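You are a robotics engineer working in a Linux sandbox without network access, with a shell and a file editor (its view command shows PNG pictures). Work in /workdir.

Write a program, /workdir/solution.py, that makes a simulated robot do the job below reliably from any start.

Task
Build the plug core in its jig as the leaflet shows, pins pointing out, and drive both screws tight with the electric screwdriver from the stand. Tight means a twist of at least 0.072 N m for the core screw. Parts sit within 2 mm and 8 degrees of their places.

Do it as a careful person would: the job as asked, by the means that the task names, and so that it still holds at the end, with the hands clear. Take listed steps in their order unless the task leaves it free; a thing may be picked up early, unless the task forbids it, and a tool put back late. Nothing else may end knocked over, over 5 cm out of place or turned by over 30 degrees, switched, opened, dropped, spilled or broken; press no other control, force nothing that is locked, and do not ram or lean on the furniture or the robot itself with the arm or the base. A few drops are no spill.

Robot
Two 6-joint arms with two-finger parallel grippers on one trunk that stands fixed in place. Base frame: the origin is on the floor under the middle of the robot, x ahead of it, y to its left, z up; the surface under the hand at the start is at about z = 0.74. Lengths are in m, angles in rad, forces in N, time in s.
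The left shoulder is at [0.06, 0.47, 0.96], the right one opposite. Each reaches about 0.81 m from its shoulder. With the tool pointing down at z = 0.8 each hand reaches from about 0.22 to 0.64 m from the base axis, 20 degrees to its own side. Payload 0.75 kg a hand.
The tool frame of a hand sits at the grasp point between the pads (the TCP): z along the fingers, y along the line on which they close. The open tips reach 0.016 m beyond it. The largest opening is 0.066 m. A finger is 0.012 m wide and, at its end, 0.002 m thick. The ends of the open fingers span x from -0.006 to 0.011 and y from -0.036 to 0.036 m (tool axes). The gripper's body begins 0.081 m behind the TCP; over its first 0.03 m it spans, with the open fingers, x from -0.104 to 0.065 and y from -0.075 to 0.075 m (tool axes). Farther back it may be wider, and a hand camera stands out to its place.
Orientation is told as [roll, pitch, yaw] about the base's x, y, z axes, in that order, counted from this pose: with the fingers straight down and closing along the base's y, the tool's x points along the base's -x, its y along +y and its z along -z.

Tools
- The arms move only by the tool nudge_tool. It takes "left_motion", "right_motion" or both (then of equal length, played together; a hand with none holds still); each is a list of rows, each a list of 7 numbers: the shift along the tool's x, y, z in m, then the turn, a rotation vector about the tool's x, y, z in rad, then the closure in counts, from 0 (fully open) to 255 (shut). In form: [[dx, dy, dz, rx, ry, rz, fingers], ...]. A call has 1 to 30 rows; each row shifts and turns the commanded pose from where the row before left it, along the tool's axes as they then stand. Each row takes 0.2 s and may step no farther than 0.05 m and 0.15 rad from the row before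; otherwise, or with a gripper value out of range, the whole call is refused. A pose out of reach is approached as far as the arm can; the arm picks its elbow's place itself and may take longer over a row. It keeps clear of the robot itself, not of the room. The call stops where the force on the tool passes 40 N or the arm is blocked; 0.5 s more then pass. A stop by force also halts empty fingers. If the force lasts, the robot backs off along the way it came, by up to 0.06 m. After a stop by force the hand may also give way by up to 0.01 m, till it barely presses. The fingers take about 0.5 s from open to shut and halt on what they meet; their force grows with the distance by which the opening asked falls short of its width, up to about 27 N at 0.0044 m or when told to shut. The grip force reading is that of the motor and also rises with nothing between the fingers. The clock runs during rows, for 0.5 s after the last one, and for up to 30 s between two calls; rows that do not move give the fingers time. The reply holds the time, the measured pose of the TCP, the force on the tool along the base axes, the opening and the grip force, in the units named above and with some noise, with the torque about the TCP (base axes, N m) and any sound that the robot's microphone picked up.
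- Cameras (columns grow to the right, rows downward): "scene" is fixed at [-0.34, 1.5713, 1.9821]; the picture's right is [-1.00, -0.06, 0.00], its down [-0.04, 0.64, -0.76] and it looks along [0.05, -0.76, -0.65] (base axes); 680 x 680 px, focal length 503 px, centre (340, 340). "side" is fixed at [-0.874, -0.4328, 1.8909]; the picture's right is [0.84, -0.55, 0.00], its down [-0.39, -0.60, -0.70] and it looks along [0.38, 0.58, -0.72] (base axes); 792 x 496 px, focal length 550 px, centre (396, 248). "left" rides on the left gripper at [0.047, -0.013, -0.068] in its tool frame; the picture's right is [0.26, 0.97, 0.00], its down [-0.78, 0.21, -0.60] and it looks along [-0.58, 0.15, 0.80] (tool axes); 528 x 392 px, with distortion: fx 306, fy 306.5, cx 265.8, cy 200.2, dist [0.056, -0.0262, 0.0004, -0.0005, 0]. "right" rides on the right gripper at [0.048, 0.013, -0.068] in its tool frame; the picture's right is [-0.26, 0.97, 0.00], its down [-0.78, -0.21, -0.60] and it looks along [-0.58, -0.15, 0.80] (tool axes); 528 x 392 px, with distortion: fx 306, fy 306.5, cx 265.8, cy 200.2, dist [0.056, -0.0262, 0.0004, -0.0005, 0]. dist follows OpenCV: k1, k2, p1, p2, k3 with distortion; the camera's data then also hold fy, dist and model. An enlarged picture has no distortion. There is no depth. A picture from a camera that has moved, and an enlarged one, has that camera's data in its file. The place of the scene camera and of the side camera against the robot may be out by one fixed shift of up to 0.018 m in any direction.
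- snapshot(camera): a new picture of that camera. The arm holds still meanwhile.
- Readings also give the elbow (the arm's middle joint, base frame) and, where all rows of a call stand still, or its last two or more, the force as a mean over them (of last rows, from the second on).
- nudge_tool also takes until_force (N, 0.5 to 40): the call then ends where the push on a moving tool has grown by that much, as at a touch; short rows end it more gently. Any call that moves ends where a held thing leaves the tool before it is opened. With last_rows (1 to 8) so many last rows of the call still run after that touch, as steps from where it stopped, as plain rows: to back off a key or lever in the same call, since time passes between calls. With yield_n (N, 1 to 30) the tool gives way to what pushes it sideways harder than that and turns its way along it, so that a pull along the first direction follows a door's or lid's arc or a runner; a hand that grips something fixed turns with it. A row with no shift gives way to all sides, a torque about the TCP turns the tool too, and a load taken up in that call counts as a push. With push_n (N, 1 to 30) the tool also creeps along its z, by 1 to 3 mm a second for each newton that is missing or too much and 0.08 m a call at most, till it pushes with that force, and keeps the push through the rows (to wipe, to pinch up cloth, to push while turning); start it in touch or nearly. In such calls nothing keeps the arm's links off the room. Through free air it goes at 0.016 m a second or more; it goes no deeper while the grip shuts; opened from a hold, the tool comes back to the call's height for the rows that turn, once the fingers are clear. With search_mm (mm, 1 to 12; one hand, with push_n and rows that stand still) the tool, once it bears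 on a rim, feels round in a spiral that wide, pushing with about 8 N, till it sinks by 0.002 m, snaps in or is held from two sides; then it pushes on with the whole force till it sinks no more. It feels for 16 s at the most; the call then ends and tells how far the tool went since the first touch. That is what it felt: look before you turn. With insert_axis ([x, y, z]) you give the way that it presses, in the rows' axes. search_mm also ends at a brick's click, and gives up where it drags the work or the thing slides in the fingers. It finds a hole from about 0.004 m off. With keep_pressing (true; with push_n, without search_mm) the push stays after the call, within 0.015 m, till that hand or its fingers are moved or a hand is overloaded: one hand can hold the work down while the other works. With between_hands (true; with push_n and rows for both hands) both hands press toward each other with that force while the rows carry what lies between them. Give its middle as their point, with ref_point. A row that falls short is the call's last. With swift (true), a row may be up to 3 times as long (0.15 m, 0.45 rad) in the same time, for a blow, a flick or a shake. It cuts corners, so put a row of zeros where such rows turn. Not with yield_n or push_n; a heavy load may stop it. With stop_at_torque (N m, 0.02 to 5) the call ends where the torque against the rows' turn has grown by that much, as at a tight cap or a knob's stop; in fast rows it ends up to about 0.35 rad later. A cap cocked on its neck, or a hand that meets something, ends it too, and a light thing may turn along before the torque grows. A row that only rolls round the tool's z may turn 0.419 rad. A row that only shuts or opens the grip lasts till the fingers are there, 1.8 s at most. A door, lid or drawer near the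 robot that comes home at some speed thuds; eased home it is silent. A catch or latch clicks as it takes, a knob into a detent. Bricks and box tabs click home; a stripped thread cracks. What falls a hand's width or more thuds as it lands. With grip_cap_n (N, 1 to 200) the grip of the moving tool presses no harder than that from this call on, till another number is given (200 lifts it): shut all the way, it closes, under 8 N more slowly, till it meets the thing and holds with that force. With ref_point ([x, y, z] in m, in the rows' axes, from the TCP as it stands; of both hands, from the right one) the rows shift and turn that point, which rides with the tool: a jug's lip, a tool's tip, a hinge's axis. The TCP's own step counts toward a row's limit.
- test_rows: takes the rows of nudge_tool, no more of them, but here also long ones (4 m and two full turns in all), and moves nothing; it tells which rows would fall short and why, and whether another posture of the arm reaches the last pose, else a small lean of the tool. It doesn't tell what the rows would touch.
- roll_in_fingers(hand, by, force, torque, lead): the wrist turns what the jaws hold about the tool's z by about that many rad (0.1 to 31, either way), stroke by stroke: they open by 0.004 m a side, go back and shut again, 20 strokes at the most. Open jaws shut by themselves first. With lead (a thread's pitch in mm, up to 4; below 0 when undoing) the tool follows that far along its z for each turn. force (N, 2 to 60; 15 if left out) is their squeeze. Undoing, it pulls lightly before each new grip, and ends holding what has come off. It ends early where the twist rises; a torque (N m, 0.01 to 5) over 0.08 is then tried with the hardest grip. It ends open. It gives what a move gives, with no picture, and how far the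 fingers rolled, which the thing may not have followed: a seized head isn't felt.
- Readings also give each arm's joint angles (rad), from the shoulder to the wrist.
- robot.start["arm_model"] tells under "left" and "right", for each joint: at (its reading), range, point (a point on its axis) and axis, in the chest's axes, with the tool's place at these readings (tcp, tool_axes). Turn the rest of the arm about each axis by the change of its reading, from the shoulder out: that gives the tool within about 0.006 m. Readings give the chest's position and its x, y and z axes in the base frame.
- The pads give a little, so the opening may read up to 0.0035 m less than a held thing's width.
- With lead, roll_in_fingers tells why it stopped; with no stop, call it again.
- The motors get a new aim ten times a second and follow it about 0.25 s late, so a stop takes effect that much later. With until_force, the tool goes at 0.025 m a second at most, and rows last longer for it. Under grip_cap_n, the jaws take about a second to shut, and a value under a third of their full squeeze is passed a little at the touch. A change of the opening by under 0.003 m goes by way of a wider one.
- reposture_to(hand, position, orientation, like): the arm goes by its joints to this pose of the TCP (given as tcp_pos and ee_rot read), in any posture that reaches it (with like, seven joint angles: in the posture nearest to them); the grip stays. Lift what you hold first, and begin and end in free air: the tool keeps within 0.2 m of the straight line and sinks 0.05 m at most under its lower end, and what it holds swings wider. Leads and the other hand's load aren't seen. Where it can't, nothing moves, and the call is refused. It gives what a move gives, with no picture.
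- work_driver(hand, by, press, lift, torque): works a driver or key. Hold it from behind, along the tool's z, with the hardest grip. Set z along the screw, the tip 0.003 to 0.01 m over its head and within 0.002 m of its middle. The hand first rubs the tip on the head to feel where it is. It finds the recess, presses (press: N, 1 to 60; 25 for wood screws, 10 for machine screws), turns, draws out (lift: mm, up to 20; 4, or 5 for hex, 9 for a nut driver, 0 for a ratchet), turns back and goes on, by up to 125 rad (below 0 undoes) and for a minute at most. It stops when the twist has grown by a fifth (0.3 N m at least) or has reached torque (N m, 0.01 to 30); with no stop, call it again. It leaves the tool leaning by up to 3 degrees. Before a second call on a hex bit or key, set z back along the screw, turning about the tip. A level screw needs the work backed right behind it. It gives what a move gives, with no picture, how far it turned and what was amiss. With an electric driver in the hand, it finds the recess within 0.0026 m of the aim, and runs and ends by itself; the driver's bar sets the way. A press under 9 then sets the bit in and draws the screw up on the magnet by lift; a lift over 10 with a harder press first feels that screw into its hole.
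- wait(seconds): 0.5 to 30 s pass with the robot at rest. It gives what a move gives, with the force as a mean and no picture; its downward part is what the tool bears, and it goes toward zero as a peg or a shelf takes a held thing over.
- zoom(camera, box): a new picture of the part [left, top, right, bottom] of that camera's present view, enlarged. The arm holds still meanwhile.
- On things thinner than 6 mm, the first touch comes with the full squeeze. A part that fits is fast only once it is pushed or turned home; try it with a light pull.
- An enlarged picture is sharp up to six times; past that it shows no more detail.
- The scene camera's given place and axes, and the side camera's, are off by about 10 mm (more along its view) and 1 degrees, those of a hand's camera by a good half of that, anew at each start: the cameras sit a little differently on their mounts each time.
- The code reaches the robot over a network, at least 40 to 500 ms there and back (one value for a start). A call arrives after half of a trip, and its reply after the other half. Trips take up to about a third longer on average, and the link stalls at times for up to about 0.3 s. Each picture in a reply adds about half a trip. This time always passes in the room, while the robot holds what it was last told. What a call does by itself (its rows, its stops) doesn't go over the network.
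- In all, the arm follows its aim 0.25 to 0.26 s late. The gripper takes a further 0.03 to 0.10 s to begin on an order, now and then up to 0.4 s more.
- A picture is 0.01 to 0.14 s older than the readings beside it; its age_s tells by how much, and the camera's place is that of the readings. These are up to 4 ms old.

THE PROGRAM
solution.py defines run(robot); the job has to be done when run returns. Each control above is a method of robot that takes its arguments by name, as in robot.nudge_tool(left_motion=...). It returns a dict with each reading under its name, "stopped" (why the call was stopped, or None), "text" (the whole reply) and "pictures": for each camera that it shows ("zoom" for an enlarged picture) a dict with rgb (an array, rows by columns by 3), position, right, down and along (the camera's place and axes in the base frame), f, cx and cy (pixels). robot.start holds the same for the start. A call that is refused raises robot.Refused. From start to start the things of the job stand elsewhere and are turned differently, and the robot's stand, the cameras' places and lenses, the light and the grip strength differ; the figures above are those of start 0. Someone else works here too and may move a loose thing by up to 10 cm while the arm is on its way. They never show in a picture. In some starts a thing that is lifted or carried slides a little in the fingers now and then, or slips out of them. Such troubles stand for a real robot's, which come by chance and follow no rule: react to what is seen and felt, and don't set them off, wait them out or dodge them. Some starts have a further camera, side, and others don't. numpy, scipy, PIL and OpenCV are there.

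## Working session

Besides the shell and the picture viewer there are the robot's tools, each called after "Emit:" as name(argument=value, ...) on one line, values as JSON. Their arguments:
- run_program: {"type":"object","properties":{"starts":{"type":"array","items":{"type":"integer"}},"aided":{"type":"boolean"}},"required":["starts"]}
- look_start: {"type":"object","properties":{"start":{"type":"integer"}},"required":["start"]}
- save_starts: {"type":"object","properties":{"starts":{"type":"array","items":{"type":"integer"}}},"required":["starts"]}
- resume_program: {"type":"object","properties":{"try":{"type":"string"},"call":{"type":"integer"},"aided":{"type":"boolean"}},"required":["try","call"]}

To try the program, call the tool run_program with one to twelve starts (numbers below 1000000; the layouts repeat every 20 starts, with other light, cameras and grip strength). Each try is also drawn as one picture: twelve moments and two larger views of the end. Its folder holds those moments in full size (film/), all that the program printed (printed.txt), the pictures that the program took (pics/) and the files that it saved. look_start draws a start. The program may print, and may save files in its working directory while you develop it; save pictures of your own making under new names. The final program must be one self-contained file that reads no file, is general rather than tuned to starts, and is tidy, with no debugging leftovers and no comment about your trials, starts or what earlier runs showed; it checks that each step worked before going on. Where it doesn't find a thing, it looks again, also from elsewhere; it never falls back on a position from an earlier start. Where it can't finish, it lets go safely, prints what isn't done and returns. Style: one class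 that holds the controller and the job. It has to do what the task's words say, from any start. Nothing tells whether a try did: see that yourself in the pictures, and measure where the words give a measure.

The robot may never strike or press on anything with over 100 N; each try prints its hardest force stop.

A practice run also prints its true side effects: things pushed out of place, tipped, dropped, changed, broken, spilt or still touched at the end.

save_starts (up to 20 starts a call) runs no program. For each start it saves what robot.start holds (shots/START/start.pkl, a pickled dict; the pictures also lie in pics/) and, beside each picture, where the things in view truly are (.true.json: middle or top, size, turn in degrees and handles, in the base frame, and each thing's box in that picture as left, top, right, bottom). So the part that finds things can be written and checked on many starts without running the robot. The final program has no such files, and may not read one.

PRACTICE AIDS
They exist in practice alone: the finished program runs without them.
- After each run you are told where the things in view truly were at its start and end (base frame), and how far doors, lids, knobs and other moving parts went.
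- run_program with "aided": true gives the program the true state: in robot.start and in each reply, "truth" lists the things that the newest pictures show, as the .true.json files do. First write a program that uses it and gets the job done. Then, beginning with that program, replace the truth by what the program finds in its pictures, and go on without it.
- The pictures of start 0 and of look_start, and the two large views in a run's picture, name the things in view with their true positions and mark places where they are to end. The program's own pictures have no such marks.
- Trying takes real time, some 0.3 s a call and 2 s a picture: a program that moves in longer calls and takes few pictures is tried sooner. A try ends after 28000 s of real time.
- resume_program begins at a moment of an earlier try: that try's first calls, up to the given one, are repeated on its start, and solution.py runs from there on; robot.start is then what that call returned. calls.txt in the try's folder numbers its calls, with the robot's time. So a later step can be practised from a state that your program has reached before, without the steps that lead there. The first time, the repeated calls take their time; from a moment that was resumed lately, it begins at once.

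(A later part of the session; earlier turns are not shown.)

Emit:
run_program(starts=[32,36,59,41,27,28,29,30,42,21,33,34], aided=true)

```text
start 32: the program ran to its end; ended at 1425 s after 936 calls; force stops 0; side effects: none; picture: runs/033_start32/film.png
truly, at the start (base frame, m): core shell middle [0.512, 0.307, 0.75], turned 165.0 degrees; core cover middle [0.464, 0.225, 0.752], turned -104.0 degrees; contact fork middle [0.399, 0.005, 0.752], turned -64.0 degrees; contact fork middle [0.422, -0.042, 0.752], turned -64.0 degrees; divider middle [0.445, -0.091, 0.752], turned -64.0 degrees; thermal cutout middle [0.383, -0.185, 0.748], turned 151.0 degrees; prong carrier middle [0.376, -0.05, 0.752], turned -64.0 degrees; core screw middle [0.396, -0.09, 0.755], turned -64.0 degrees; core screw middle [0.41, -0.119, 0.755], turned -64.0 degrees; core parts holder middle [0.402, -0.052, 0.745], turned -64.0 degrees; electric cross screwdriver middle [0.589, -0.18, 0.899], turned -90.0 degrees; way bar (green end pushed in: it drives in; red: o middle [0.584, -0.18, 0.848], slid to 0.005 (shut -0.005, open 0.005); electric cross screwdriver shaft middle [0.59, -0.18, 0.795], turned to 0.0 degrees (shut 0.0, open 360.0); shell tray middle [0.515, 0.286, 0.747], turned -119.0 degrees
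truly, at the end (base frame, m): core shell middle [0.52, 0.035, 0.758], turned -90.0 degrees; core cover middle [0.52, 0.036, 0.768], turned -89.0 degrees; contact fork middle [0.527, 0.033, 0.764], turned -90.0 degrees; contact fork middle [0.514, 0.033, 0.764], turned -90.0 degrees; divider middle [0.52, 0.034, 0.764], turned -90.0 degrees; prong carrier middle [0.52, 0.004, 0.764], turned -90.0 degrees; core screw middle [0.537, 0.04, 0.769], turned 52.0 degrees; rocker switch middle [0.425, 0.565, 0.765], turned -90.0 degrees; cord inlet middle [0.425, 0.507, 0.755], turned -90.0 degrees; surge module middle [0.425, 0.623, 0.754], turned -90.0 degrees; safety shutter middle [0.49, 0.507, 0.75], turned -90.0 degrees; safety shutter middle [0.49, 0.565, 0.75], turned -90.0 degrees; strip parts tray middle [0.495, 0.565, 0.747], turned -90.0 degrees; safety shutter middle [0.49, 0.623, 0.75], turned -90.0 degrees; socket face middle [0.559, 0.507, 0.75], turned -90.0 degrees; socket face middle [0.559, 0.565, 0.75], turned -90.0 degrees
truly, parts that move: way bar (green end pushed in: it drives in; red: o slides from -5 (shut) to 5 (open) mm: 5 at the start, 5 to 5 on the way, 5 at the end; electric cross screwdriver shaft turns from 0 (shut) to 360 (open) degrees: 0 at the start, -8282.7 to 0 on the way, -8282.7 at the end
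Mishap: the second screw has not come tight
Mishap: the bit missed the hole of the stand

start 36: the program ran to its end; ended at 1573 s after 1050 calls; force stops 0; side effects: none; picture: runs/033_start36/film.png
truly, at the start (base frame, m): core shell middle [0.342, 0.274, 0.75], turned -19.0 degrees; core cover middle [0.273, 0.204, 0.752], turned 130.0 degrees; contact fork middle [0.25, -0.006, 0.752], turned -79.0 degrees; contact fork middle [0.26, -0.057, 0.752], turned -79.0 degrees; divider middle [0.27, -0.11, 0.752], turned -79.0 degrees; thermal cutout middle [0.416, -0.078, 0.748], turned -152.0 degrees; prong carrier middle [0.214, -0.053, 0.752], turned -79.0 degrees; core screw middle [0.223, -0.097, 0.755], turned -79.0 degrees; core screw middle [0.229, -0.128, 0.755], turned -79.0 degrees; electric cross screwdriver middle [0.439, -0.18, 0.899], turned -90.0 degrees; way bar (green end pushed in: it drives in; red: o middle [0.434, -0.18, 0.848], slid to 0.005 (shut -0.005, open 0.005); electric cross screwdriver shaft middle [0.44, -0.18, 0.795], turned to 0.0 degrees (shut 0.0, open 360.0); core parts holder middle [0.238, -0.061, 0.745], turned -79.0 degrees; core leaflet middle [0.553, 0.143, 0.873], turned -93.0 degrees; shell tray middle [0.312, 0.251, 0.747], turned -111.0 degrees
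truly, at the end (base frame, m): core shell middle [0.37, 0.035, 0.758], turned -90.0 degrees; core cover middle [0.37, 0.036, 0.768], turned -90.0 degrees; contact fork middle [0.377, 0.033, 0.764], turned -90.0 degrees; contact fork middle [0.363, 0.033, 0.764], turned -90.0 degrees; divider middle [0.37, 0.034, 0.764], turned -90.0 degrees; thermal cutout middle [0.37, 0.053, 0.764], turned 89.0 degrees; prong carrier middle [0.37, 0.004, 0.764], turned -91.0 degrees; core screw middle [0.387, 0.04, 0.769], turned 38.0 degrees; core screw middle [0.354, 0.04, 0.769], turned -27.0 degrees; rocker switch middle [0.275, 0.565, 0.765], turned -90.0 degrees; cord inlet middle [0.275, 0.507, 0.755], turned -90.0 degrees; safety shutter middle [0.34, 0.507, 0.75], turned -90.0 degrees; safety shutter middle [0.34, 0.565, 0.75], turned -90.0 degrees; strip parts tray middle [0.345, 0.565, 0.747], turned -90.0 degrees; surge module middle [0.275, 0.623, 0.754], turned -90.0 degrees; socket face middle [0.409, 0.507, 0.75], turned -90.0 degrees
truly, parts that move: way bar (green end pushed in: it drives in; red: o slides from -5 (shut) to 5 (open) mm: 5 at the start, 5 to 5 on the way, 5 at the end; electric cross screwdriver shaft turns from 0 (shut) to 360 (open) degrees: 0 at the start, -6710.6 to 0.1 on the way, -6710.5 at the end
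Mishap: stopped in row 13 (left hand): the held thing left the tool; the commanded pose is now the measured one

start 59: the program ran to its end; ended at 1696 s after 888 calls; force stops 0; side effects: none; picture: runs/033_start59/film.png
truly, at the start (base frame, m): core shell middle [0.464, 0.206, 0.75], turned -167.0 degrees; core cover middle [0.417, 0.104, 0.752], turned -157.0 degrees; contact fork middle [0.387, -0.198, 0.752], turned -59.0 degrees; contact fork middle [0.413, -0.243, 0.752], turned -59.0 degrees; divider middle [0.441, -0.289, 0.752], turned -59.0 degrees; thermal cutout middle [0.56, 0.048, 0.748], turned -90.0 degrees; prong carrier middle [0.369, -0.254, 0.752], turned -59.0 degrees; core screw middle [0.392, -0.293, 0.755], turned -59.0 degrees; core screw middle [0.408, -0.32, 0.755], turned -59.0 degrees; electric cross screwdriver middle [0.589, -0.28, 0.899], turned -90.0 degrees; way bar (green end pushed in: it drives in; red: o middle [0.584, -0.28, 0.848], slid to 0.005 (shut -0.005, open 0.005); core parts holder middle [0.394, -0.254, 0.745], turned -59.0 degrees; shell tray middle [0.449, 0.174, 0.747], turned -109.0 degrees; electric cross screwdriver shaft middle [0.59, -0.28, 0.795], turned to 0.0 degrees (shut 0.0, open 360.0)
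truly, at the end (base frame, m): core shell middle [0.52, -0.065, 0.758], turned -89.0 degrees; core cover middle [0.52, -0.064, 0.768], turned -89.0 degrees; contact fork middle [0.527, -0.066, 0.764], turned 92.0 degrees; divider middle [0.52, -0.066, 0.764], turned -88.0 degrees; thermal cutout middle [0.519, -0.046, 0.764], turned -89.0 degrees; prong carrier middle [0.52, -0.096, 0.764], turned -89.0 degrees; core screw middle [0.503, -0.06, 0.769], turned 61.0 degrees; rocker switch middle [0.425, 0.465, 0.765], turned -90.0 degrees; surge module middle [0.425, 0.523, 0.754], turned -90.0 degrees; cord inlet middle [0.425, 0.408, 0.755], turned -90.0 degrees; safety shutter middle [0.49, 0.523, 0.75], turned -90.0 degrees; safety shutter middle [0.49, 0.465, 0.75], turned -90.0 degrees; strip parts tray middle [0.495, 0.465, 0.747], turned -90.0 degrees; safety shutter middle [0.49, 0.407, 0.75], turned -90.0 degrees; socket face middle [0.559, 0.523, 0.75], turned -90.0 degrees; socket face middle [0.559, 0.465, 0.75], turned -90.0 degrees
truly, parts that move: way bar (green end pushed in: it drives in; red: o slides from -5 (shut) to 5 (open) mm: 5 at the start, 5 to 5 on the way, 5 at the end; electric cross screwdriver shaft turns from 0 (shut) to 360 (open) degrees: 0 at the start, -6562.3 to 0.8 on the way, -6561.9 at the end
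solution.py:1934: UserWarning: Gimbal lock detected. Setting third angle to zero since it is not possible to uniquely determine all angles.
  self.pick(name, *self.plan_grip(name))
Mishap: there is no room for that grip on the cutout
Mishap: no hand can get at the cutout

start 41: the program ran to its end; ended at 1057 s after 784 calls; force stops 0; side effects: none; picture: runs/033_start41/film.png
truly, at the start (base frame, m): core shell middle [0.449, 0.352, 0.75], turned -117.0 degrees; core cover middle [0.398, 0.282, 0.752], turned -112.0 degrees; contact fork middle [0.392, 0.044, 0.752], turned -84.0 degrees; contact fork middle [0.397, -0.008, 0.752], turned -84.0 degrees; divider middle [0.403, -0.062, 0.752], turned -84.0 degrees; thermal cutout middle [0.576, 0.27, 0.748], turned -86.0 degrees; prong carrier middle [0.352, 0.001, 0.752], turned -84.0 degrees; core screw middle [0.357, -0.044, 0.755], turned -84.0 degrees; core screw middle [0.36, -0.076, 0.755], turned -84.0 degrees; electric cross screwdriver middle [0.589, -0.08, 0.899], turned -90.0 degrees; shell tray middle [0.416, 0.326, 0.747], turned -112.0 degrees; core parts holder middle [0.375, -0.01, 0.745], turned -84.0 degrees; way bar (green end pushed in: it drives in; red: o middle [0.584, -0.08, 0.848], slid to 0.005 (shut -0.005, open 0.005); electric cross screwdriver shaft middle [0.59, -0.08, 0.795], turned to 0.0 degrees (shut 0.0, open 360.0); core leaflet middle [0.72, 0.229, 0.873], turned -89.0 degrees
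truly, at the end (base frame, m): core shell middle [0.52, 0.135, 0.758], turned -90.0 degrees; core cover middle [0.519, 0.136, 0.768], turned -91.0 degrees; contact fork middle [0.526, 0.134, 0.764], turned -90.0 degrees; contact fork middle [0.512, 0.134, 0.764], turned -90.0 degrees; divider middle [0.519, 0.134, 0.764], turned -90.0 degrees; thermal cutout middle [0.519, 0.154, 0.764], turned -90.0 degrees; prong carrier middle [0.52, 0.104, 0.764], turned -90.0 degrees; cord inlet middle [0.425, 0.608, 0.755], turned -90.0 degrees; rocker switch middle [0.425, 0.665, 0.765], turned -90.0 degrees; safety shutter middle [0.49, 0.607, 0.75], turned -90.0 degrees; surge module middle [0.425, 0.723, 0.754], turned -90.0 degrees; safety shutter middle [0.49, 0.665, 0.75], turned -90.0 degrees; shell tray middle [0.416, 0.326, 0.747], turned -112.0 degrees; strip parts tray middle [0.495, 0.665, 0.747], turned -90.0 degrees; socket face middle [0.559, 0.607, 0.75], turned -90.0 degrees; safety shutter middle [0.49, 0.723, 0.75], turned -90.0 degrees
truly, parts that move: way bar (green end pushed in: it drives in; red: o slides from -5 (shut) to 5 (open) mm: 5 at the start, 5 to 5 on the way, 5 at the end; electric cross screwdriver shaft turns from 0 (shut) to 360 (open) degrees: 0 at the start, -5770.2 to 0.1 on the way, -5770.2 at the end
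Mishap: the bit missed the hole of the stand
Mishap: the bit missed the hole of the stand
Mishap: the bit missed the hole of the stand

start 27: the program ran to its end; ended at 2013 s after 1228 calls; force stops 0; side effects: none; picture: runs/033_start27/film.png
truly, at the start (base frame, m): core shell middle [0.373, 0.324, 0.75], turned -95.0 degrees; core cover middle [0.389, 0.23, 0.752], turned 53.0 degrees; contact fork middle [0.313, -0.135, 0.752], turned -97.0 degrees; contact fork middle [0.306, -0.187, 0.752], turned -97.0 degrees; divider middle [0.299, -0.241, 0.752], turned -97.0 degrees; thermal cutout middle [0.228, 0.016, 0.748], turned -98.0 degrees; prong carrier middle [0.264, -0.168, 0.752], turned -97.0 degrees; core screw middle [0.258, -0.213, 0.755], turned -97.0 degrees; core screw middle [0.254, -0.245, 0.755], turned -97.0 degrees; electric cross screwdriver middle [0.439, -0.18, 0.899], turned -90.0 degrees; way bar (green end pushed in: it drives in; red: o middle [0.434, -0.18, 0.848], slid to 0.005 (shut -0.005, open 0.005); electric cross screwdriver shaft middle [0.44, -0.18, 0.795], turned to 0.0 degrees (shut 0.0, open 360.0); core parts holder middle [0.284, -0.184, 0.745], turned -97.0 degrees; core leaflet middle [0.615, 0.152, 0.873], turned -77.0 degrees; shell tray middle [0.369, 0.277, 0.747], turned -95.0 degrees
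truly, at the end (base frame, m): core shell middle [0.37, 0.034, 0.758], turned -90.0 degrees; core cover middle [0.37, 0.035, 0.768], turned -90.0 degrees; contact fork middle [0.377, 0.033, 0.764], turned -90.0 degrees; contact fork middle [0.363, 0.033, 0.764], turned -91.0 degrees; divider middle [0.37, 0.034, 0.764], turned -90.0 degrees; thermal cutout middle [0.37, 0.053, 0.764], turned -91.0 degrees; prong carrier middle [0.371, 0.004, 0.764], turned -89.0 degrees; core screw middle [0.387, 0.039, 0.769], turned -35.0 degrees; core screw middle [0.354, 0.039, 0.769], turned -42.0 degrees; rocker switch middle [0.275, 0.565, 0.765], turned -90.0 degrees; cord inlet middle [0.275, 0.507, 0.755], turned -90.0 degrees; safety shutter middle [0.34, 0.507, 0.75], turned -90.0 degrees; safety shutter middle [0.34, 0.565, 0.75], turned -90.0 degrees; strip parts tray middle [0.345, 0.565, 0.747], turned -90.0 degrees; socket face middle [0.409, 0.507, 0.75], turned -90.0 degrees; safety shutter middle [0.34, 0.623, 0.75], turned -90.0 degrees
truly, parts that move: way bar (green end pushed in: it drives in; red: o slides from -5 (shut) to 5 (open) mm: 5 at the start, 5 to 5 on the way, 5 at the end; electric cross screwdriver shaft turns from 0 (shut) to 360 (open) degrees: 0 at the start, -6555.4 to 0 on the way, -6555.4 at the end
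Mishap: the cover is not where it was

start 28: the program ran to its end; ended at 878 s after 659 calls; force stops 0; side effects: none; picture: runs/033_start28/film.png
truly, at the start (base frame, m): core shell middle [0.321, 0.252, 0.75], turned -25.0 degrees; core cover middle [0.329, 0.143, 0.752], turned -45.0 degrees; thermal cutout middle [0.366, -0.299, 0.748], turned -48.0 degrees; electric cross screwdriver middle [0.489, -0.18, 0.899], turned -90.0 degrees; way bar (green end pushed in: it drives in; red: o middle [0.484, -0.18, 0.848], slid to 0.005 (shut -0.005, open 0.005); shell tray middle [0.324, 0.188, 0.747], turned -101.0 degrees; electric cross screwdriver shaft middle [0.49, -0.18, 0.795], turned to 0.0 degrees (shut 0.0, open 360.0); core parts holder middle [0.283, -0.163, 0.745], turned -98.0 degrees; core leaflet middle [0.662, 0.143, 0.873], turned -109.0 degrees
truly, at the end (base frame, m): core shell middle [0.42, 0.035, 0.758], turned -90.0 degrees; core cover middle [0.42, 0.035, 0.768], turned -90.0 degrees; rocker switch middle [0.325, 0.565, 0.765], turned -90.0 degrees; cord inlet middle [0.325, 0.507, 0.755], turned -90.0 degrees; surge module middle [0.325, 0.623, 0.754], turned -90.0 degrees; safety shutter middle [0.39, 0.507, 0.75], turned -90.0 degrees; safety shutter middle [0.39, 0.565, 0.75], turned -90.0 degrees; strip parts tray middle [0.395, 0.565, 0.747], turned -90.0 degrees; safety shutter middle [0.39, 0.623, 0.75], turned -90.0 degrees; socket face middle [0.459, 0.507, 0.75], turned -90.0 degrees; socket face middle [0.459, 0.565, 0.75], turned -90.0 degrees; socket face middle [0.459, 0.623, 0.75], turned -90.0 degrees; electric cross screwdriver middle [0.49, -0.177, 0.899], turned -90.0 degrees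; housing tray middle [0.49, -0.75, 0.747], turned -90.0 degrees; gasket middle [0.448, -0.792, 0.747], turned -90.0 degrees; way bar (green end pushed in: it drives in; red: o middle [0.485, -0.179, 0.848], slid to 0.005 (shut -0.005, open 0.005)
truly, parts that move: way bar (green end pushed in: it drives in; red: o slides from -5 (shut) to 5 (open) mm: 5 at the start, 5 to 5 on the way, 5 at the end; electric cross screwdriver shaft turns from 0 (shut) to 360 (open) degrees: 0 at the start, -6408.6 to 0 on the way, -6408.5 at the end

start 29: the program ran to its end; ended at 1326 s after 940 calls; force stops 0; side effects: none; picture: runs/033_start29/film.png
truly, at the start (base frame, m): core shell middle [0.484, 0.32, 0.75], turned -81.0 degrees; core cover middle [0.478, 0.201, 0.752], turned 36.0 degrees; contact fork middle [0.467, -0.114, 0.752], turned -104.0 degrees; contact fork middle [0.455, -0.165, 0.752], turned -104.0 degrees; divider middle [0.442, -0.217, 0.752], turned -104.0 degrees; thermal cutout middle [0.341, 0.152, 0.748], turned 40.0 degrees; prong carrier middle [0.415, -0.141, 0.752], turned -104.0 degrees; core screw middle [0.404, -0.185, 0.755], turned -104.0 degrees; core screw middle [0.396, -0.216, 0.755], turned -104.0 degrees; electric cross screwdriver middle [0.539, -0.18, 0.899], turned -90.0 degrees; way bar (green end pushed in: it drives in; red: o middle [0.534, -0.18, 0.848], slid to 0.005 (shut -0.005, open 0.005); core parts holder middle [0.433, -0.159, 0.745], turned -104.0 degrees; shell tray middle [0.463, 0.254, 0.747], turned -101.0 degrees
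truly, at the end (base frame, m): core shell middle [0.47, 0.035, 0.758], turned -89.0 degrees; core cover middle [0.47, 0.036, 0.768], turned -88.0 degrees; divider middle [0.47, 0.034, 0.764], turned -88.0 degrees; thermal cutout middle [0.469, 0.054, 0.764], turned 89.0 degrees; prong carrier middle [0.471, 0.004, 0.764], turned -88.0 degrees; core screw middle [0.486, 0.04, 0.769], turned 55.0 degrees; rocker switch middle [0.375, 0.565, 0.765], turned -90.0 degrees; cord inlet middle [0.375, 0.507, 0.755], turned -90.0 degrees; surge module middle [0.375, 0.623, 0.754], turned -90.0 degrees; safety shutter middle [0.44, 0.565, 0.75], turned -90.0 degrees; strip parts tray middle [0.445, 0.565, 0.747], turned -90.0 degrees; socket face middle [0.509, 0.507, 0.75], turned -90.0 degrees; socket face middle [0.509, 0.565, 0.75], turned -90.0 degrees; socket face middle [0.509, 0.623, 0.75], turned -90.0 degrees; shell tray middle [0.463, 0.254, 0.747], turned -101.0 degrees
truly, parts that move: way bar (green end pushed in: it drives in; red: o slides from -5 (shut) to 5 (open) mm: 5 at the start, 5 to 5 on the way, 5 at the end; electric cross screwdriver shaft turns from 0 (shut) to 360 (open) degrees: 0 at the start, -15141.5 to 0 on the way, -15141.4 at the end
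Mishap: the second screw has not come tight
Mishap: the second screw has not come tight
Mishap: the second screw has not come tight
Mishap: the bit is not in the head of the second screw
Mishap: the bit is not in the head of the second screw

start 30: the program ran to its end; ended at 1242 s after 767 calls; force stops 0; side effects: none; picture: runs/033_start30/film.png
truly, at the start (base frame, m): core shell middle [0.486, 0.375, 0.75], turned -77.0 degrees; core cover middle [0.507, 0.282, 0.752], turned -77.0 degrees; contact fork middle [0.412, -0.066, 0.752], turned -116.0 degrees; contact fork middle [0.389, -0.113, 0.752], turned -116.0 degrees; divider middle [0.365, -0.161, 0.752], turned -116.0 degrees; prong carrier middle [0.355, -0.082, 0.752], turned -116.0 degrees; electric cross screwdriver middle [0.539, -0.13, 0.899], turned -90.0 degrees; way bar (green end pushed in: it drives in; red: o middle [0.534, -0.13, 0.848], slid to 0.005 (shut -0.005, open 0.005); core parts holder middle [0.369, -0.103, 0.745], turned -116.0 degrees; electric cross screwdriver shaft middle [0.54, -0.13, 0.795], turned to 0.0 degrees (shut 0.0, open 360.0); shell tray middle [0.496, 0.329, 0.747], turned -77.0 degrees
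truly, at the end (base frame, m): core shell middle [0.47, 0.085, 0.758], turned -89.0 degrees; core cover middle [0.47, 0.086, 0.768], turned -89.0 degrees; contact fork middle [0.477, 0.084, 0.764], turned -87.0 degrees; prong carrier middle [0.47, 0.054, 0.764], turned -89.0 degrees; cord inlet middle [0.375, 0.557, 0.755], turned -90.0 degrees; rocker switch middle [0.375, 0.615, 0.765], turned -90.0 degrees; safety shutter middle [0.44, 0.557, 0.75], turned -90.0 degrees; surge module middle [0.375, 0.673, 0.754], turned -90.0 degrees; safety shutter middle [0.44, 0.615, 0.75], turned -90.0 degrees; strip parts tray middle [0.445, 0.615, 0.747], turned -90.0 degrees; safety shutter middle [0.44, 0.673, 0.75], turned -90.0 degrees; socket face middle [0.509, 0.557, 0.75], turned -90.0 degrees; socket face middle [0.509, 0.615, 0.75], turned -90.0 degrees; socket face middle [0.509, 0.673, 0.75], turned -90.0 degrees; shell tray middle [0.496, 0.329, 0.747], turned -77.0 degrees; gasket middle [0.498, -0.742, 0.747], turned -90.0 degrees
truly, parts that move: way bar (green end pushed in: it drives in; red: o slides from -5 (shut) to 5 (open) mm: 5 at the start, 5 to 5 on the way, 5 at the end; electric cross screwdriver shaft turns from 0 (shut) to 360 (open) degrees: 0 at the start, -6916.4 to 0 on the way, -6916.4 at the end

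start 42: the program ran to its end; ended at 1833 s after 1210 calls; force stops 0; side effects: none; picture: runs/033_start42/film.png
truly, at the start (base frame, m): core shell middle [0.426, 0.254, 0.75], turned -149.0 degrees; core cover middle [0.46, 0.173, 0.752], turned -59.0 degrees; contact fork middle [0.4, -0.082, 0.752], turned -87.0 degrees; contact fork middle [0.403, -0.134, 0.752], turned -87.0 degrees; divider middle [0.407, -0.188, 0.752], turned -87.0 degrees; thermal cutout middle [0.468, -0.263, 0.748], turned 56.0 degrees; prong carrier middle [0.359, -0.124, 0.752], turned -87.0 degrees; core screw middle [0.362, -0.169, 0.755], turned -87.0 degrees; core screw middle [0.363, -0.201, 0.755], turned -87.0 degrees; electric cross screwdriver middle [0.589, -0.23, 0.899], turned -90.0 degrees; core parts holder middle [0.382, -0.135, 0.745], turned -87.0 degrees; way bar (green end pushed in: it drives in; red: o middle [0.584, -0.23, 0.848], slid to 0.005 (shut -0.005, open 0.005); electric cross screwdriver shaft middle [0.59, -0.23, 0.795], turned to 0.0 degrees (shut 0.0, open 360.0); shell tray middle [0.435, 0.214, 0.747], turned -59.0 degrees
truly, at the end (base frame, m): core shell middle [0.52, -0.015, 0.758], turned -90.0 degrees; core cover middle [0.519, -0.014, 0.768], turned -89.0 degrees; contact fork middle [0.526, -0.016, 0.764], turned -90.0 degrees; contact fork middle [0.513, -0.016, 0.764], turned -90.0 degrees; divider middle [0.519, -0.016, 0.764], turned -90.0 degrees; thermal cutout middle [0.519, 0.004, 0.764], turned 89.0 degrees; prong carrier middle [0.519, -0.046, 0.764], turned -90.0 degrees; core screw middle [0.536, -0.01, 0.769], turned -64.0 degrees; core screw middle [0.503, -0.01, 0.769], turned 46.0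 degrees; rocker switch middle [0.425, 0.515, 0.765], turned -90.0 degrees; surge module middle [0.425, 0.573, 0.754], turned -90.0 degrees; cord inlet middle [0.425, 0.457, 0.755], turned -90.0 degrees; safety shutter middle [0.49, 0.515, 0.75], turned -90.0 degrees; safety shutter middle [0.49, 0.573, 0.75], turned -90.0 degrees; strip parts tray middle [0.495, 0.515, 0.747], turned -90.0 degrees; socket face middle [0.559, 0.515, 0.75], turned -90.0 degrees
truly, parts that move: way bar (green end pushed in: it drives in; red: o slides from -5 (shut) to 5 (open) mm: 5 at the start, 5 to 5 on the way, 5 at the end; electric cross screwdriver shaft turns from 0 (shut) to 360 (open) degrees: 0 at the start, -17823 to 0 on the way, -17822.5 at the end
Mishap: stopped in row 16 (right hand): the held thing left the tool; the commanded pose is now the measured one
Mishap: stopped in row 16 (right hand): the held thing left the tool; the commanded pose is now the measured one
Mishap: the divider is not where it was
Mishap: stopped in row 15 (right hand): the held thing left the tool; the commanded pose is now the measured one
solution.py:1934: UserWarning: Gimbal lock detected. Setting third angle to zero since it is not possible to uniquely determine all angles.
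  self.pick(name, *self.plan_grip(name))
Mishap: the second screw has not come tight
Mishap: the second screw has not come tight
Mishap: the second screw has not come tight
Mishap: the second screw has not come tight
Mishap: the second screw has not come tight

start 21: the program ran to its end; ended at 1096 s after 690 calls; force stops 0; side effects: none; picture: runs/033_start21/film.png
truly, at the start (base frame, m): core shell middle [0.449, 0.352, 0.75], turned -117.0 degrees; core cover middle [0.398, 0.282, 0.752], turned -112.0 degrees; contact fork middle [0.392, 0.044, 0.752], turned -84.0 degrees; contact fork middle [0.397, -0.008, 0.752], turned -84.0 degrees; divider middle [0.403, -0.062, 0.752], turned -84.0 degrees; thermal cutout middle [0.576, 0.27, 0.748], turned -86.0 degrees; prong carrier middle [0.352, 0.001, 0.752], turned -84.0 degrees; core screw middle [0.357, -0.044, 0.755], turned -84.0 degrees; core screw middle [0.36, -0.076, 0.755], turned -84.0 degrees; core parts holder middle [0.375, -0.01, 0.745], turned -84.0 degrees; electric cross screwdriver middle [0.589, -0.08, 0.899], turned -90.0 degrees; way bar (green end pushed in: it drives in; red: o middle [0.584, -0.08, 0.848], slid to 0.005 (shut -0.005, open 0.005); shell tray middle [0.416, 0.326, 0.747], turned -112.0 degrees; electric cross screwdriver shaft middle [0.59, -0.08, 0.795], turned to 0.0 degrees (shut 0.0, open 360.0); core leaflet middle [0.72, 0.229, 0.873], turned -89.0 degrees
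truly, at the end (base frame, m): core shell middle [0.52, 0.135, 0.758], turned -89.0 degrees; core cover middle [0.519, 0.136, 0.768], turned -90.0 degrees; contact fork middle [0.526, 0.134, 0.764], turned -89.0 degrees; contact fork middle [0.513, 0.134, 0.764], turned -89.0 degrees; divider middle [0.52, 0.134, 0.764], turned -89.0 degrees; thermal cutout middle [0.519, 0.154, 0.764], turned -90.0 degrees; prong carrier middle [0.52, 0.104, 0.764], turned -90.0 degrees; cord inlet middle [0.425, 0.608, 0.755], turned -90.0 degrees; rocker switch middle [0.425, 0.665, 0.765], turned -90.0 degrees; safety shutter middle [0.49, 0.607, 0.75], turned -90.0 degrees; surge module middle [0.425, 0.723, 0.754], turned -90.0 degrees; safety shutter middle [0.49, 0.665, 0.75], turned -90.0 degrees; shell tray middle [0.416, 0.326, 0.747], turned -112.0 degrees; strip parts tray middle [0.495, 0.665, 0.747], turned -90.0 degrees; socket face middle [0.559, 0.607, 0.75], turned -90.0 degrees; safety shutter middle [0.49, 0.723, 0.75], turned -90.0 degrees
truly, parts that move: way bar (green end pushed in: it drives in; red: o slides from -5 (shut) to 5 (open) mm: 5 at the start, 5 to 5 on the way, 5 at the end; electric cross screwdriver shaft turns from 0 (shut) to 360 (open) degrees: 0 at the start, -7075.2 to 0 on the way, -7075.2 at the end

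start 33: the program ran to its end; ended at 1403 s after 802 calls; force stops 0; side effects: none; picture: runs/033_start33/film.png
truly, at the start (base frame, m): core shell middle [0.352, 0.277, 0.75], turned -71.0 degrees; core cover middle [0.374, 0.173, 0.752], turned -113.0 degrees; contact fork middle [0.409, -0.136, 0.752], turned -62.0 degrees; contact fork middle [0.433, -0.182, 0.752], turned -62.0 degrees; divider middle [0.458, -0.23, 0.752], turned -62.0 degrees; thermal cutout middle [0.426, -0.05, 0.748], turned -4.0 degrees; prong carrier middle [0.388, -0.191, 0.752], turned -62.0 degrees; core screw middle [0.424, -0.259, 0.755], turned -62.0 degrees; electric cross screwdriver middle [0.539, -0.18, 0.899], turned -90.0 degrees; core parts holder middle [0.414, -0.192, 0.745], turned -62.0 degrees; shell tray middle [0.368, 0.232, 0.747], turned -71.0 degrees; core leaflet middle [0.668, 0.11, 0.873], turned -102.0 degrees
truly, at the end (base frame, m): core shell middle [0.47, 0.035, 0.758], turned -89.0 degrees; core cover middle [0.47, 0.036, 0.768], turned -88.0 degrees; contact fork middle [0.477, 0.034, 0.764], turned -88.0 degrees; thermal cutout middle [0.469, 0.054, 0.764], turned -90.0 degrees; rocker switch middle [0.375, 0.565, 0.765], turned -90.0 degrees; cord inlet middle [0.375, 0.507, 0.755], turned -90.0 degrees; surge module middle [0.375, 0.623, 0.754], turned -90.0 degrees; strip parts tray middle [0.445, 0.565, 0.747], turned -90.0 degrees; socket face middle [0.509, 0.507, 0.75], turned -90.0 degrees; socket face middle [0.509, 0.565, 0.75], turned -90.0 degrees; socket face middle [0.509, 0.623, 0.75], turned -90.0 degrees; shell tray middle [0.368, 0.232, 0.747], turned -71.0 degrees; electric cross screwdriver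 middle [0.539, -0.178, 0.899], turned -90.0 degrees
truly, parts that move: way bar (green end pushed in: it drives in; red: o slides from -5 (shut) to 5 (open) mm: 5 at the start, 5 to 5 on the way, 5 at the end; electric cross screwdriver shaft turns from 0 (shut) to 360 (open) degrees: 0 at the start, -14795.2 to 0 on the way, -14794.5 at the end
Mishap: the second screw has not come tight
Mishap: the second screw has not come tight
Mishap: the second screw has not come tight

start 34: the program ran to its end; ended at 911 s after 670 calls; force stops 0; side effects: none; picture: runs/033_start34/film.png
truly, at the start (base frame, m): core shell middle [0.344, 0.361, 0.75], turned -75.0 degrees; core cover middle [0.325, 0.275, 0.752], turned -72.0 degrees; contact fork middle [0.37, -0.048, 0.752], turned -120.0 degrees; contact fork middle [0.343, -0.093, 0.752], turned -120.0 degrees; divider middle [0.316, -0.139, 0.752], turned -120.0 degrees; thermal cutout middle [0.329, -0.25, 0.748], turned 20.0 degrees; prong carrier middle [0.312, -0.059, 0.752], turned -120.0 degrees; core screw middle [0.289, -0.098, 0.755], turned -120.0 degrees; core screw middle [0.273, -0.126, 0.755], turned -120.0 degrees; electric cross screwdriver middle [0.439, -0.13, 0.899], turned -90.0 degrees; way bar (green end pushed in: it drives in; red: o middle [0.434, -0.13, 0.848], slid to 0.005 (shut -0.005, open 0.005); electric cross screwdriver shaft middle [0.44, -0.13, 0.795], turned to 0.0 degrees (shut 0.0, open 360.0); core parts holder middle [0.324, -0.082, 0.745], turned -120.0 degrees; shell tray middle [0.345, 0.334, 0.747], turned -92.0 degrees
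truly, at the end (base frame, m): core shell middle [0.37, 0.085, 0.758], turned -90.0 degrees; core cover middle [0.37, 0.086, 0.768], turned -90.0 degrees; contact fork middle [0.377, 0.083, 0.764], turned -90.0 degrees; contact fork middle [0.364, 0.084, 0.764], turned -90.0 degrees; divider middle [0.37, 0.084, 0.764], turned -90.0 degrees; thermal cutout middle [0.37, 0.104, 0.764], turned -91.0 degrees; prong carrier middle [0.37, 0.054, 0.764], turned -91.0 degrees; core screw middle [0.387, 0.09, 0.769], turned -28.0 degrees; core screw middle [0.354, 0.09, 0.769], turned -67.0 degrees; cord inlet middle [0.275, 0.557, 0.755], turned -90.0 degrees; rocker switch middle [0.275, 0.615, 0.765], turned -90.0 degrees; safety shutter middle [0.34, 0.557, 0.75], turned -90.0 degrees; socket face middle [0.409, 0.557, 0.75], turned -90.0 degrees; strip parts tray middle [0.345, 0.615, 0.747], turned -90.0 degrees; socket face middle [0.409, 0.615, 0.75], turned -90.0 degrees; socket face middle [0.409, 0.673, 0.75], turned -90.0 degrees
truly, parts that move: way bar (green end pushed in: it drives in; red: o slides from -5 (shut) to 5 (open) mm: 5 at the start, 5 to 5 on the way, 5 at the end; electric cross screwdriver shaft turns from 0 (shut) to 360 (open) degrees: 0 at the start, -6101.1 to 0 on the way, -6101.1 at the end
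```

```bash
cd /workdir; grep -c FINISHED runs/033_start*/log.txt | tr '\n' ' '; for s in 29 33 42; do echo == $s; awk '/STEP drive first/{f=1} f' runs/033_start$s/log.txt | grep -E " S |FELT|MISHAP|STEP|HOLD" | sed -E 's/None/-/g; s/0\.([0-9]{3})/\1/g' | cut -c1-210 | head -16; done
```

```text
runs/033_start21/log.txt:1 runs/033_start27/log.txt:1 runs/033_start28/log.txt:1 runs/033_start29/log.txt:1 runs/033_start30/log.txt:1 runs/033_start32/log.txt:1 runs/033_start33/log.txt:1 runs/033_start34/log.txt:1 runs/033_start36/log.txt:1 runs/033_start41/log.txt:1 runs/033_start42/log.txt:1 runs/033_start59/log.txt:1 == 29
[712] STEP drive first screw
[753] S check [ 0.14  0.41 -3.92] [-1.7, -0.1, 0.3] [([487, 0.04, 774], 0, -29.0), ([454, 0.04, 774], 0, -61.0), ([487, 0.04, 935], 0, -90.0), ([487, 0.04, 782], -, 0.0)]
[756] FELT 17.27 -14.509999999999998 [ 1.18  1.57 -3.26]
[759] S check [-0.06  0.42 -4.54] [2.3, 1.1, -1.8] [([486, 0.04, 769], 0, 54.0), ([453, 0.04, 774], 0, -61.0), ([486, 041, 0.93], 0, -91.0), ([486, 0.04, 777], -, -3009.9)]
[762] S up [-4.19 -1.39 20.79] [-0.4, -0.2, -4.7] [([486, 0.04, 769], 0, 55.0), ([453, 0.04, 774], 0, -60.0), ([484, 0.04, 953], 1, -91.0), ([483, 038, 0.8], -, -3009.9)]
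[762] STEP drive second screw
[776] S check [ 0.27  0.44 -3.39] [0.0, 0.8, -0.3] [([486, 0.04, 0.77], 1, 55.0), ([453, 0.04, 774], 1, -60.0), ([453, 038, 937], 0, -91.0), ([454, 037, 784], -, -3009.9)]
[779] FELT 17.4 -16.560000000000002 [ 1.81  2.04 -6.44]
[782] S check [-0.89  1.23 -4.58] [1.2, 2.7, -2.5] [([486, 0.04, 771], 2, 55.0), ([453, 039, 0.77], 2, 14.0), ([452, 039, 931], 0, -90.0), ([452, 039, 778], -, -5904.8)]
[785] S up [-5.23 -1.49 14.76] [-0.5, -0.3, -4.3] [([486, 0.04, 769], 0, 55.0), ([453, 0.04, 769], 0, 14.0), ([0.45, 038, 955], 1, -90.0), ([449, 035, 802], -, -5904.8)]
[785] MISHAP the second screw has not come tight
[804] S check [-1.4  -1.5  -6.78] [-0.5, 0.2, -3.3] [([486, 0.04, 769], 0, 55.0), ([453, 0.04, 769], 0, 14.0), ([453, 038, 933], 1, -90.0), ([452, 035, 0.78], -, -5904.8)]
[807] FELT 17.9 -14.780000000000001 [ 1.2   2.06 -5.5 ]
[810] S check [-0.75  1.5  -5.43] [1.9, 2.0, -3.1] [([486, 0.04, 771], 2, 55.0), ([453, 039, 0.77], 2, 14.0), ([452, 039, 931], 0, -90.0), ([452, 039, 778], -, -8130.2)]
[813] S up [-4.68  1.3  14.41] [-0.2, -0.5, -4.7] [([486, 0.04, 769], 0, 56.0), ([453, 0.04, 769], 0, 14.0), ([0.45, 039, 954], 1, -90.0), ([449, 038, 801], -, -8130.2)]
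[813] MISHAP the second screw has not come tight
== 33
[620] STEP drive first screw
[656] S check [ 0.17  0.32 -3.64] [-1.3, -1.2, 1.1] [([487, 039, 774], 0, -1.0), ([454, 0.04, 774], 0, 3.0), ([487, 0.04, 934], 0, -90.0), ([487, 0.04, 781], -, -0.2)]
[659] FELT 18.04 -14.0 [ 0.61  3.68 -5.19]
[662] S check [ 0.03 -0.03 -3.39] [3.5, 3.0, -1.5] [([487, 039, 769], 0, 81.0), ([454, 0.04, 774], 0, 3.0), ([487, 042, 931], 1, -91.0), ([487, 039, 778], -, -3693.3)]
[665] S up [-2.15 -1.59 21.05] [0.2, 0.6, -5.0] [([486, 0.04, 769], 0, 81.0), ([453, 0.04, 774], 0, 3.0), ([486, 0.04, 952], 1, -91.0), ([484, 038, 799], -, -3693.3)]
[665] STEP drive second screw
[679] S check [-0.67  2.11 -6.54] [-1.2, -0.9, -0.6] [([453, 0.04, 774], 0, 4.0), ([452, 041, 935], 0, -90.0), ([453, 0.04, 782], -, -3693.8)]
[682] FELT 18.08 -14.009999999999998 [ 0.71  2.74 -6.41]
[685] S check [-0.78  1.39 -5.91] [2.2, 2.3, -3.8] [([453, 0.04, 769], 0, 88.0), ([452, 0.04, 931], 0, -90.0), ([453, 0.04, 778], -, -7304.6)]
[688] S up [-3.36 -0.21 17.02] [0.4, -0.5, -4.3] [([453, 0.04, 769], 0, 88.0), ([0.45, 039, 956], 0, -90.0), ([0.45, 038, 803], -, -7304.5)]
[688] MISHAP the second screw has not come tight
[707] S check [-1.53 -0.22 -6.24] [-1.8, -1.6, 0.1] [([453, 0.04, 769], 0, 88.0), ([452, 038, 933], 1, -90.0), ([452, 037, 0.78], -, -7304.5)]
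[710] FELT 17.25 -14.11 [ 0.23  4.01 -6.75]
[713] S check [-0.45  1.03 -4.61] [2.4, 3.8, -2.0] [([453, 039, 0.77], 2, 82.0), ([452, 0.04, 931], 0, -90.0), ([452, 039, 778], -, -9850.0)]
[716] S up [-1.33 -0.23 15.97] [0.4, 0.1, -3.7] [([453, 0.04, 769], 0, 82.0), ([452, 039, 955], 1, -90.0), ([452, 038, 802], -, -9850.0)]
[716] MISHAP the second screw has not come tight
== 42
[967] STEP drive first screw
[1006] S check [-1.98 -1.28 -1.78] [-3.0, -0.8, 0.7] [([536, -0.01, 774], 0, -151.0), ([503, -0.01, 774], 0, -31.0), ([535, -011, 937], 0, -90.0), ([534, -012, 784], -, -0.1)]
[1009] FELT 17.2 -16.48 [ 1.67  0.78 -3.93]
[1012] S check [ 0.09 -0.51 -4.77] [1.6, 1.6, -1.5] [([536, -0.01, 769], 0, -64.0), ([503, -0.01, 774], 0, -31.0), ([535, -0.01, 0.93], 1, -90.0), ([536, -0.01, 777], -, -2946.9)]
[1015] S up [-1.1  -0.43 21.55] [4.0, 1.6, -4.2] [([536, -0.01, 769], 0, -64.0), ([503, -0.01, 774], 0, -31.0), ([533, -0.01, 957], 1, -91.0), ([535, -011, 804], -, -2946.9)]
[1015] STEP drive second screw
[1029] S check [-1.13  0.29 -5.83] [-0.7, -1.2, -1.3] [([536, -0.01, 769], 0, -64.0), ([503, -0.01, 774], 0, -31.0), ([501, -0.01, 937], 1, -90.0), ([502, -012, 784], -, -2946.9)]
[1032] FELT 17.509999999999998 -15.09 [ 2.22  3.63 -5.  ]
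[1035] S check [-0.1   0.49 -5.33] [2.2, 1.3, -3.6] [([536, -0.01, 0.77], 2, -63.0), ([503, -011, 0.77], 2, 58.0), ([502, -0.01, 931], 0, -90.0), ([502, -011, 778], -, -6046.2)]
[1038] S up [-3.64  0.79 18.38] [-0.5, 1.7, -5.2] [([536, -0.01, 769], 0, -63.0), ([503, -0.01, 769], 0, 58.0), ([499, -0.01, 957], 0, -90.0), ([499, -0.01, 804], -, -6046.2)]
[1038] MISHAP the second screw has not come tight
[1059] S check [-1.97 -1.39 -5.96] [-2.3, -1.4, -2.4] [([536, -0.01, 769], 0, -63.0), ([503, -0.01, 769], 0, 58.0), ([501, -011, 933], 1, -90.0), ([501, -013, 0.78], -, -6046.2)]
[1062] FELT 17.95 -16.43 [ 2.15  3.66 -4.7 ]
[1065] S check [-0.65 -0.41 -6.97] [2.2, 2.9, -3.6] [([536, -0.01, 769], 0, -63.0), ([503, -0.01, 769], 0, 55.0), ([502, -0.01, 932], 1, -90.0), ([502, -011, 779], -, -7912.2)]
[1068] S up [-2.9  -3.05 20.59] [-0.3, -0.2, -4.2] [([536, -0.01, 769], 0, -63.0), ([503, -0.01, 769], 0, 55.0), ([501, -012, 959], 1, -90.0), ([0.5, -014, 806], -, -7912.2)]
[1068] MISHAP the second screw has not come tight
```

```bash
cd /workdir && ./lg 33_29 770 785 330 "CHECKPOINT|MAP|TRUTH| S |FELT|approach|stir" | sed -E 's/(1fork|2fork|divider|cutout|carrier) [0-9.\/]+ \([^)]*\) //g'; cat dev/ov.py | head -30; python dev/ov.py 33_29 784 785 761; 
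```

```text
[775]study r driver 0.98/797 (-0.1 0.1 -0.0|-0.2 0.3 0.2) jig 0.88/567 (0.3 -0.3 1.5|-0.1 -0.1 0.0) shell 0.92/485 (0.6 -1.1|-1.0) cover 0.88/601 (-0.2 -0.2|0.2) 1screw 1.00/100 (-0.2 -0.4 2.1|0.0 -0.0 0.0) 2screw 1.00/85 (0.0 0.0 -0.6|-0.0 0.0 0.0)
[775]held True 
[781]study r driver 0.98/782 (0.2 -0.0 -0.3|-0.1 0.2 0.1) jig 0.87/585 (-0.1 0.2 -1.0|0.0 -0.1 0.3) shell 0.92/517 (0.8 -0.9|0.2) cover 0.96/558 (-1.1 -0.4|0.5) 1screw 1.00/115 (0.0 0.1 -0.8|-0.0 0.0 -0.0) 2screw 1.00/85 (0.0 -0.0 -0.5|0.0 0.0 -0.0)
[781]held True 
[784]study r driver 0.99/767 (0.1 -0.0 0.0|0.0 -0.1 -0.2) jig 0.95/545 (-0.0 -0.6 0.7|-0.1 -0.1 0.0) shell 0.97/396 (0.5 -0.5|-0.1) cover 0.88/454 (-0.2 -0.2|2.9) 1screw 1.00/100 (-0.1 -0.2 -0.5|0.0 -0.0 0.0) 2screw 1.00/90 (-0.1 0.1 3.5|-0.0 -0.0 -0.0)
[784]held True 
[785]MISHAP the 2screw has not come tight
# overlay viewer: python dev/ov.py RUN [call numbers...]
import sys; sys.path[:0]=['/workdir','/workdir/dev']
from util import *
import solution as S
def fits(d):
    out=[]
    with open(d+'/fits.pkl','rb') as f:
        while True:
            try: out.append(pickle.load(f))
            except EOFError: return out
def unstrip(B): return [dict(b,model=S.SHAPES[b['model']] if isinstance(b['model'],str) else S.fingers_shape(b['model'])) for b in B]
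def pic(e): return dict(rgb=cv2.imdecode(e['png'],1).astype('f'),f=e['f'],centre=e['centre'])
def draw(p,B,label='',z=1):
    im=cv2.resize(p['rgb'].astype('u1'),None,fx=z,fy=z,interpolation=cv2.INTER_CUBIC); dr=S.render(p,B,S.GREEN)
    for b in B:
        ed=S.visible_edges(p,b,dr,5.0)
        for q,t in zip(ed['pixel'],ed['trust']):
            x,y=np.rint((q+.5)*z-.5).astype(int); im[y:y+1+(z>1),x:x+1+(z>1)]=(255,0,255) if b.get('fitted') else (0,255,255)
    cv2.putText(im,label,(4,14),0,0.45,(255,255,0)); return im
def rd(r): return glob.glob(f'/workdir/runs/{int(r.split("_")[0]):03d}_start{r.split("_")[1] if "_" in r else "*"}')[0]
if __name__=='__main__':
    F=fits(rd(sys.argv[1])); ns=[int(a) for a in sys.argv[2:]]
    T=[draw(pic(e),unstrip(e['out']),f"{e['n']} "+' '.join('%s %.2f'%(b['name'][-6:],b['match']) for b in e['out'] if b['fitted'] and b['shown']>0),2 if len(ns)<3 else 1) for e in F if e['n'] in ns]
    save(T,min(3,len(T)) if len(T)!=4 else 2)
```

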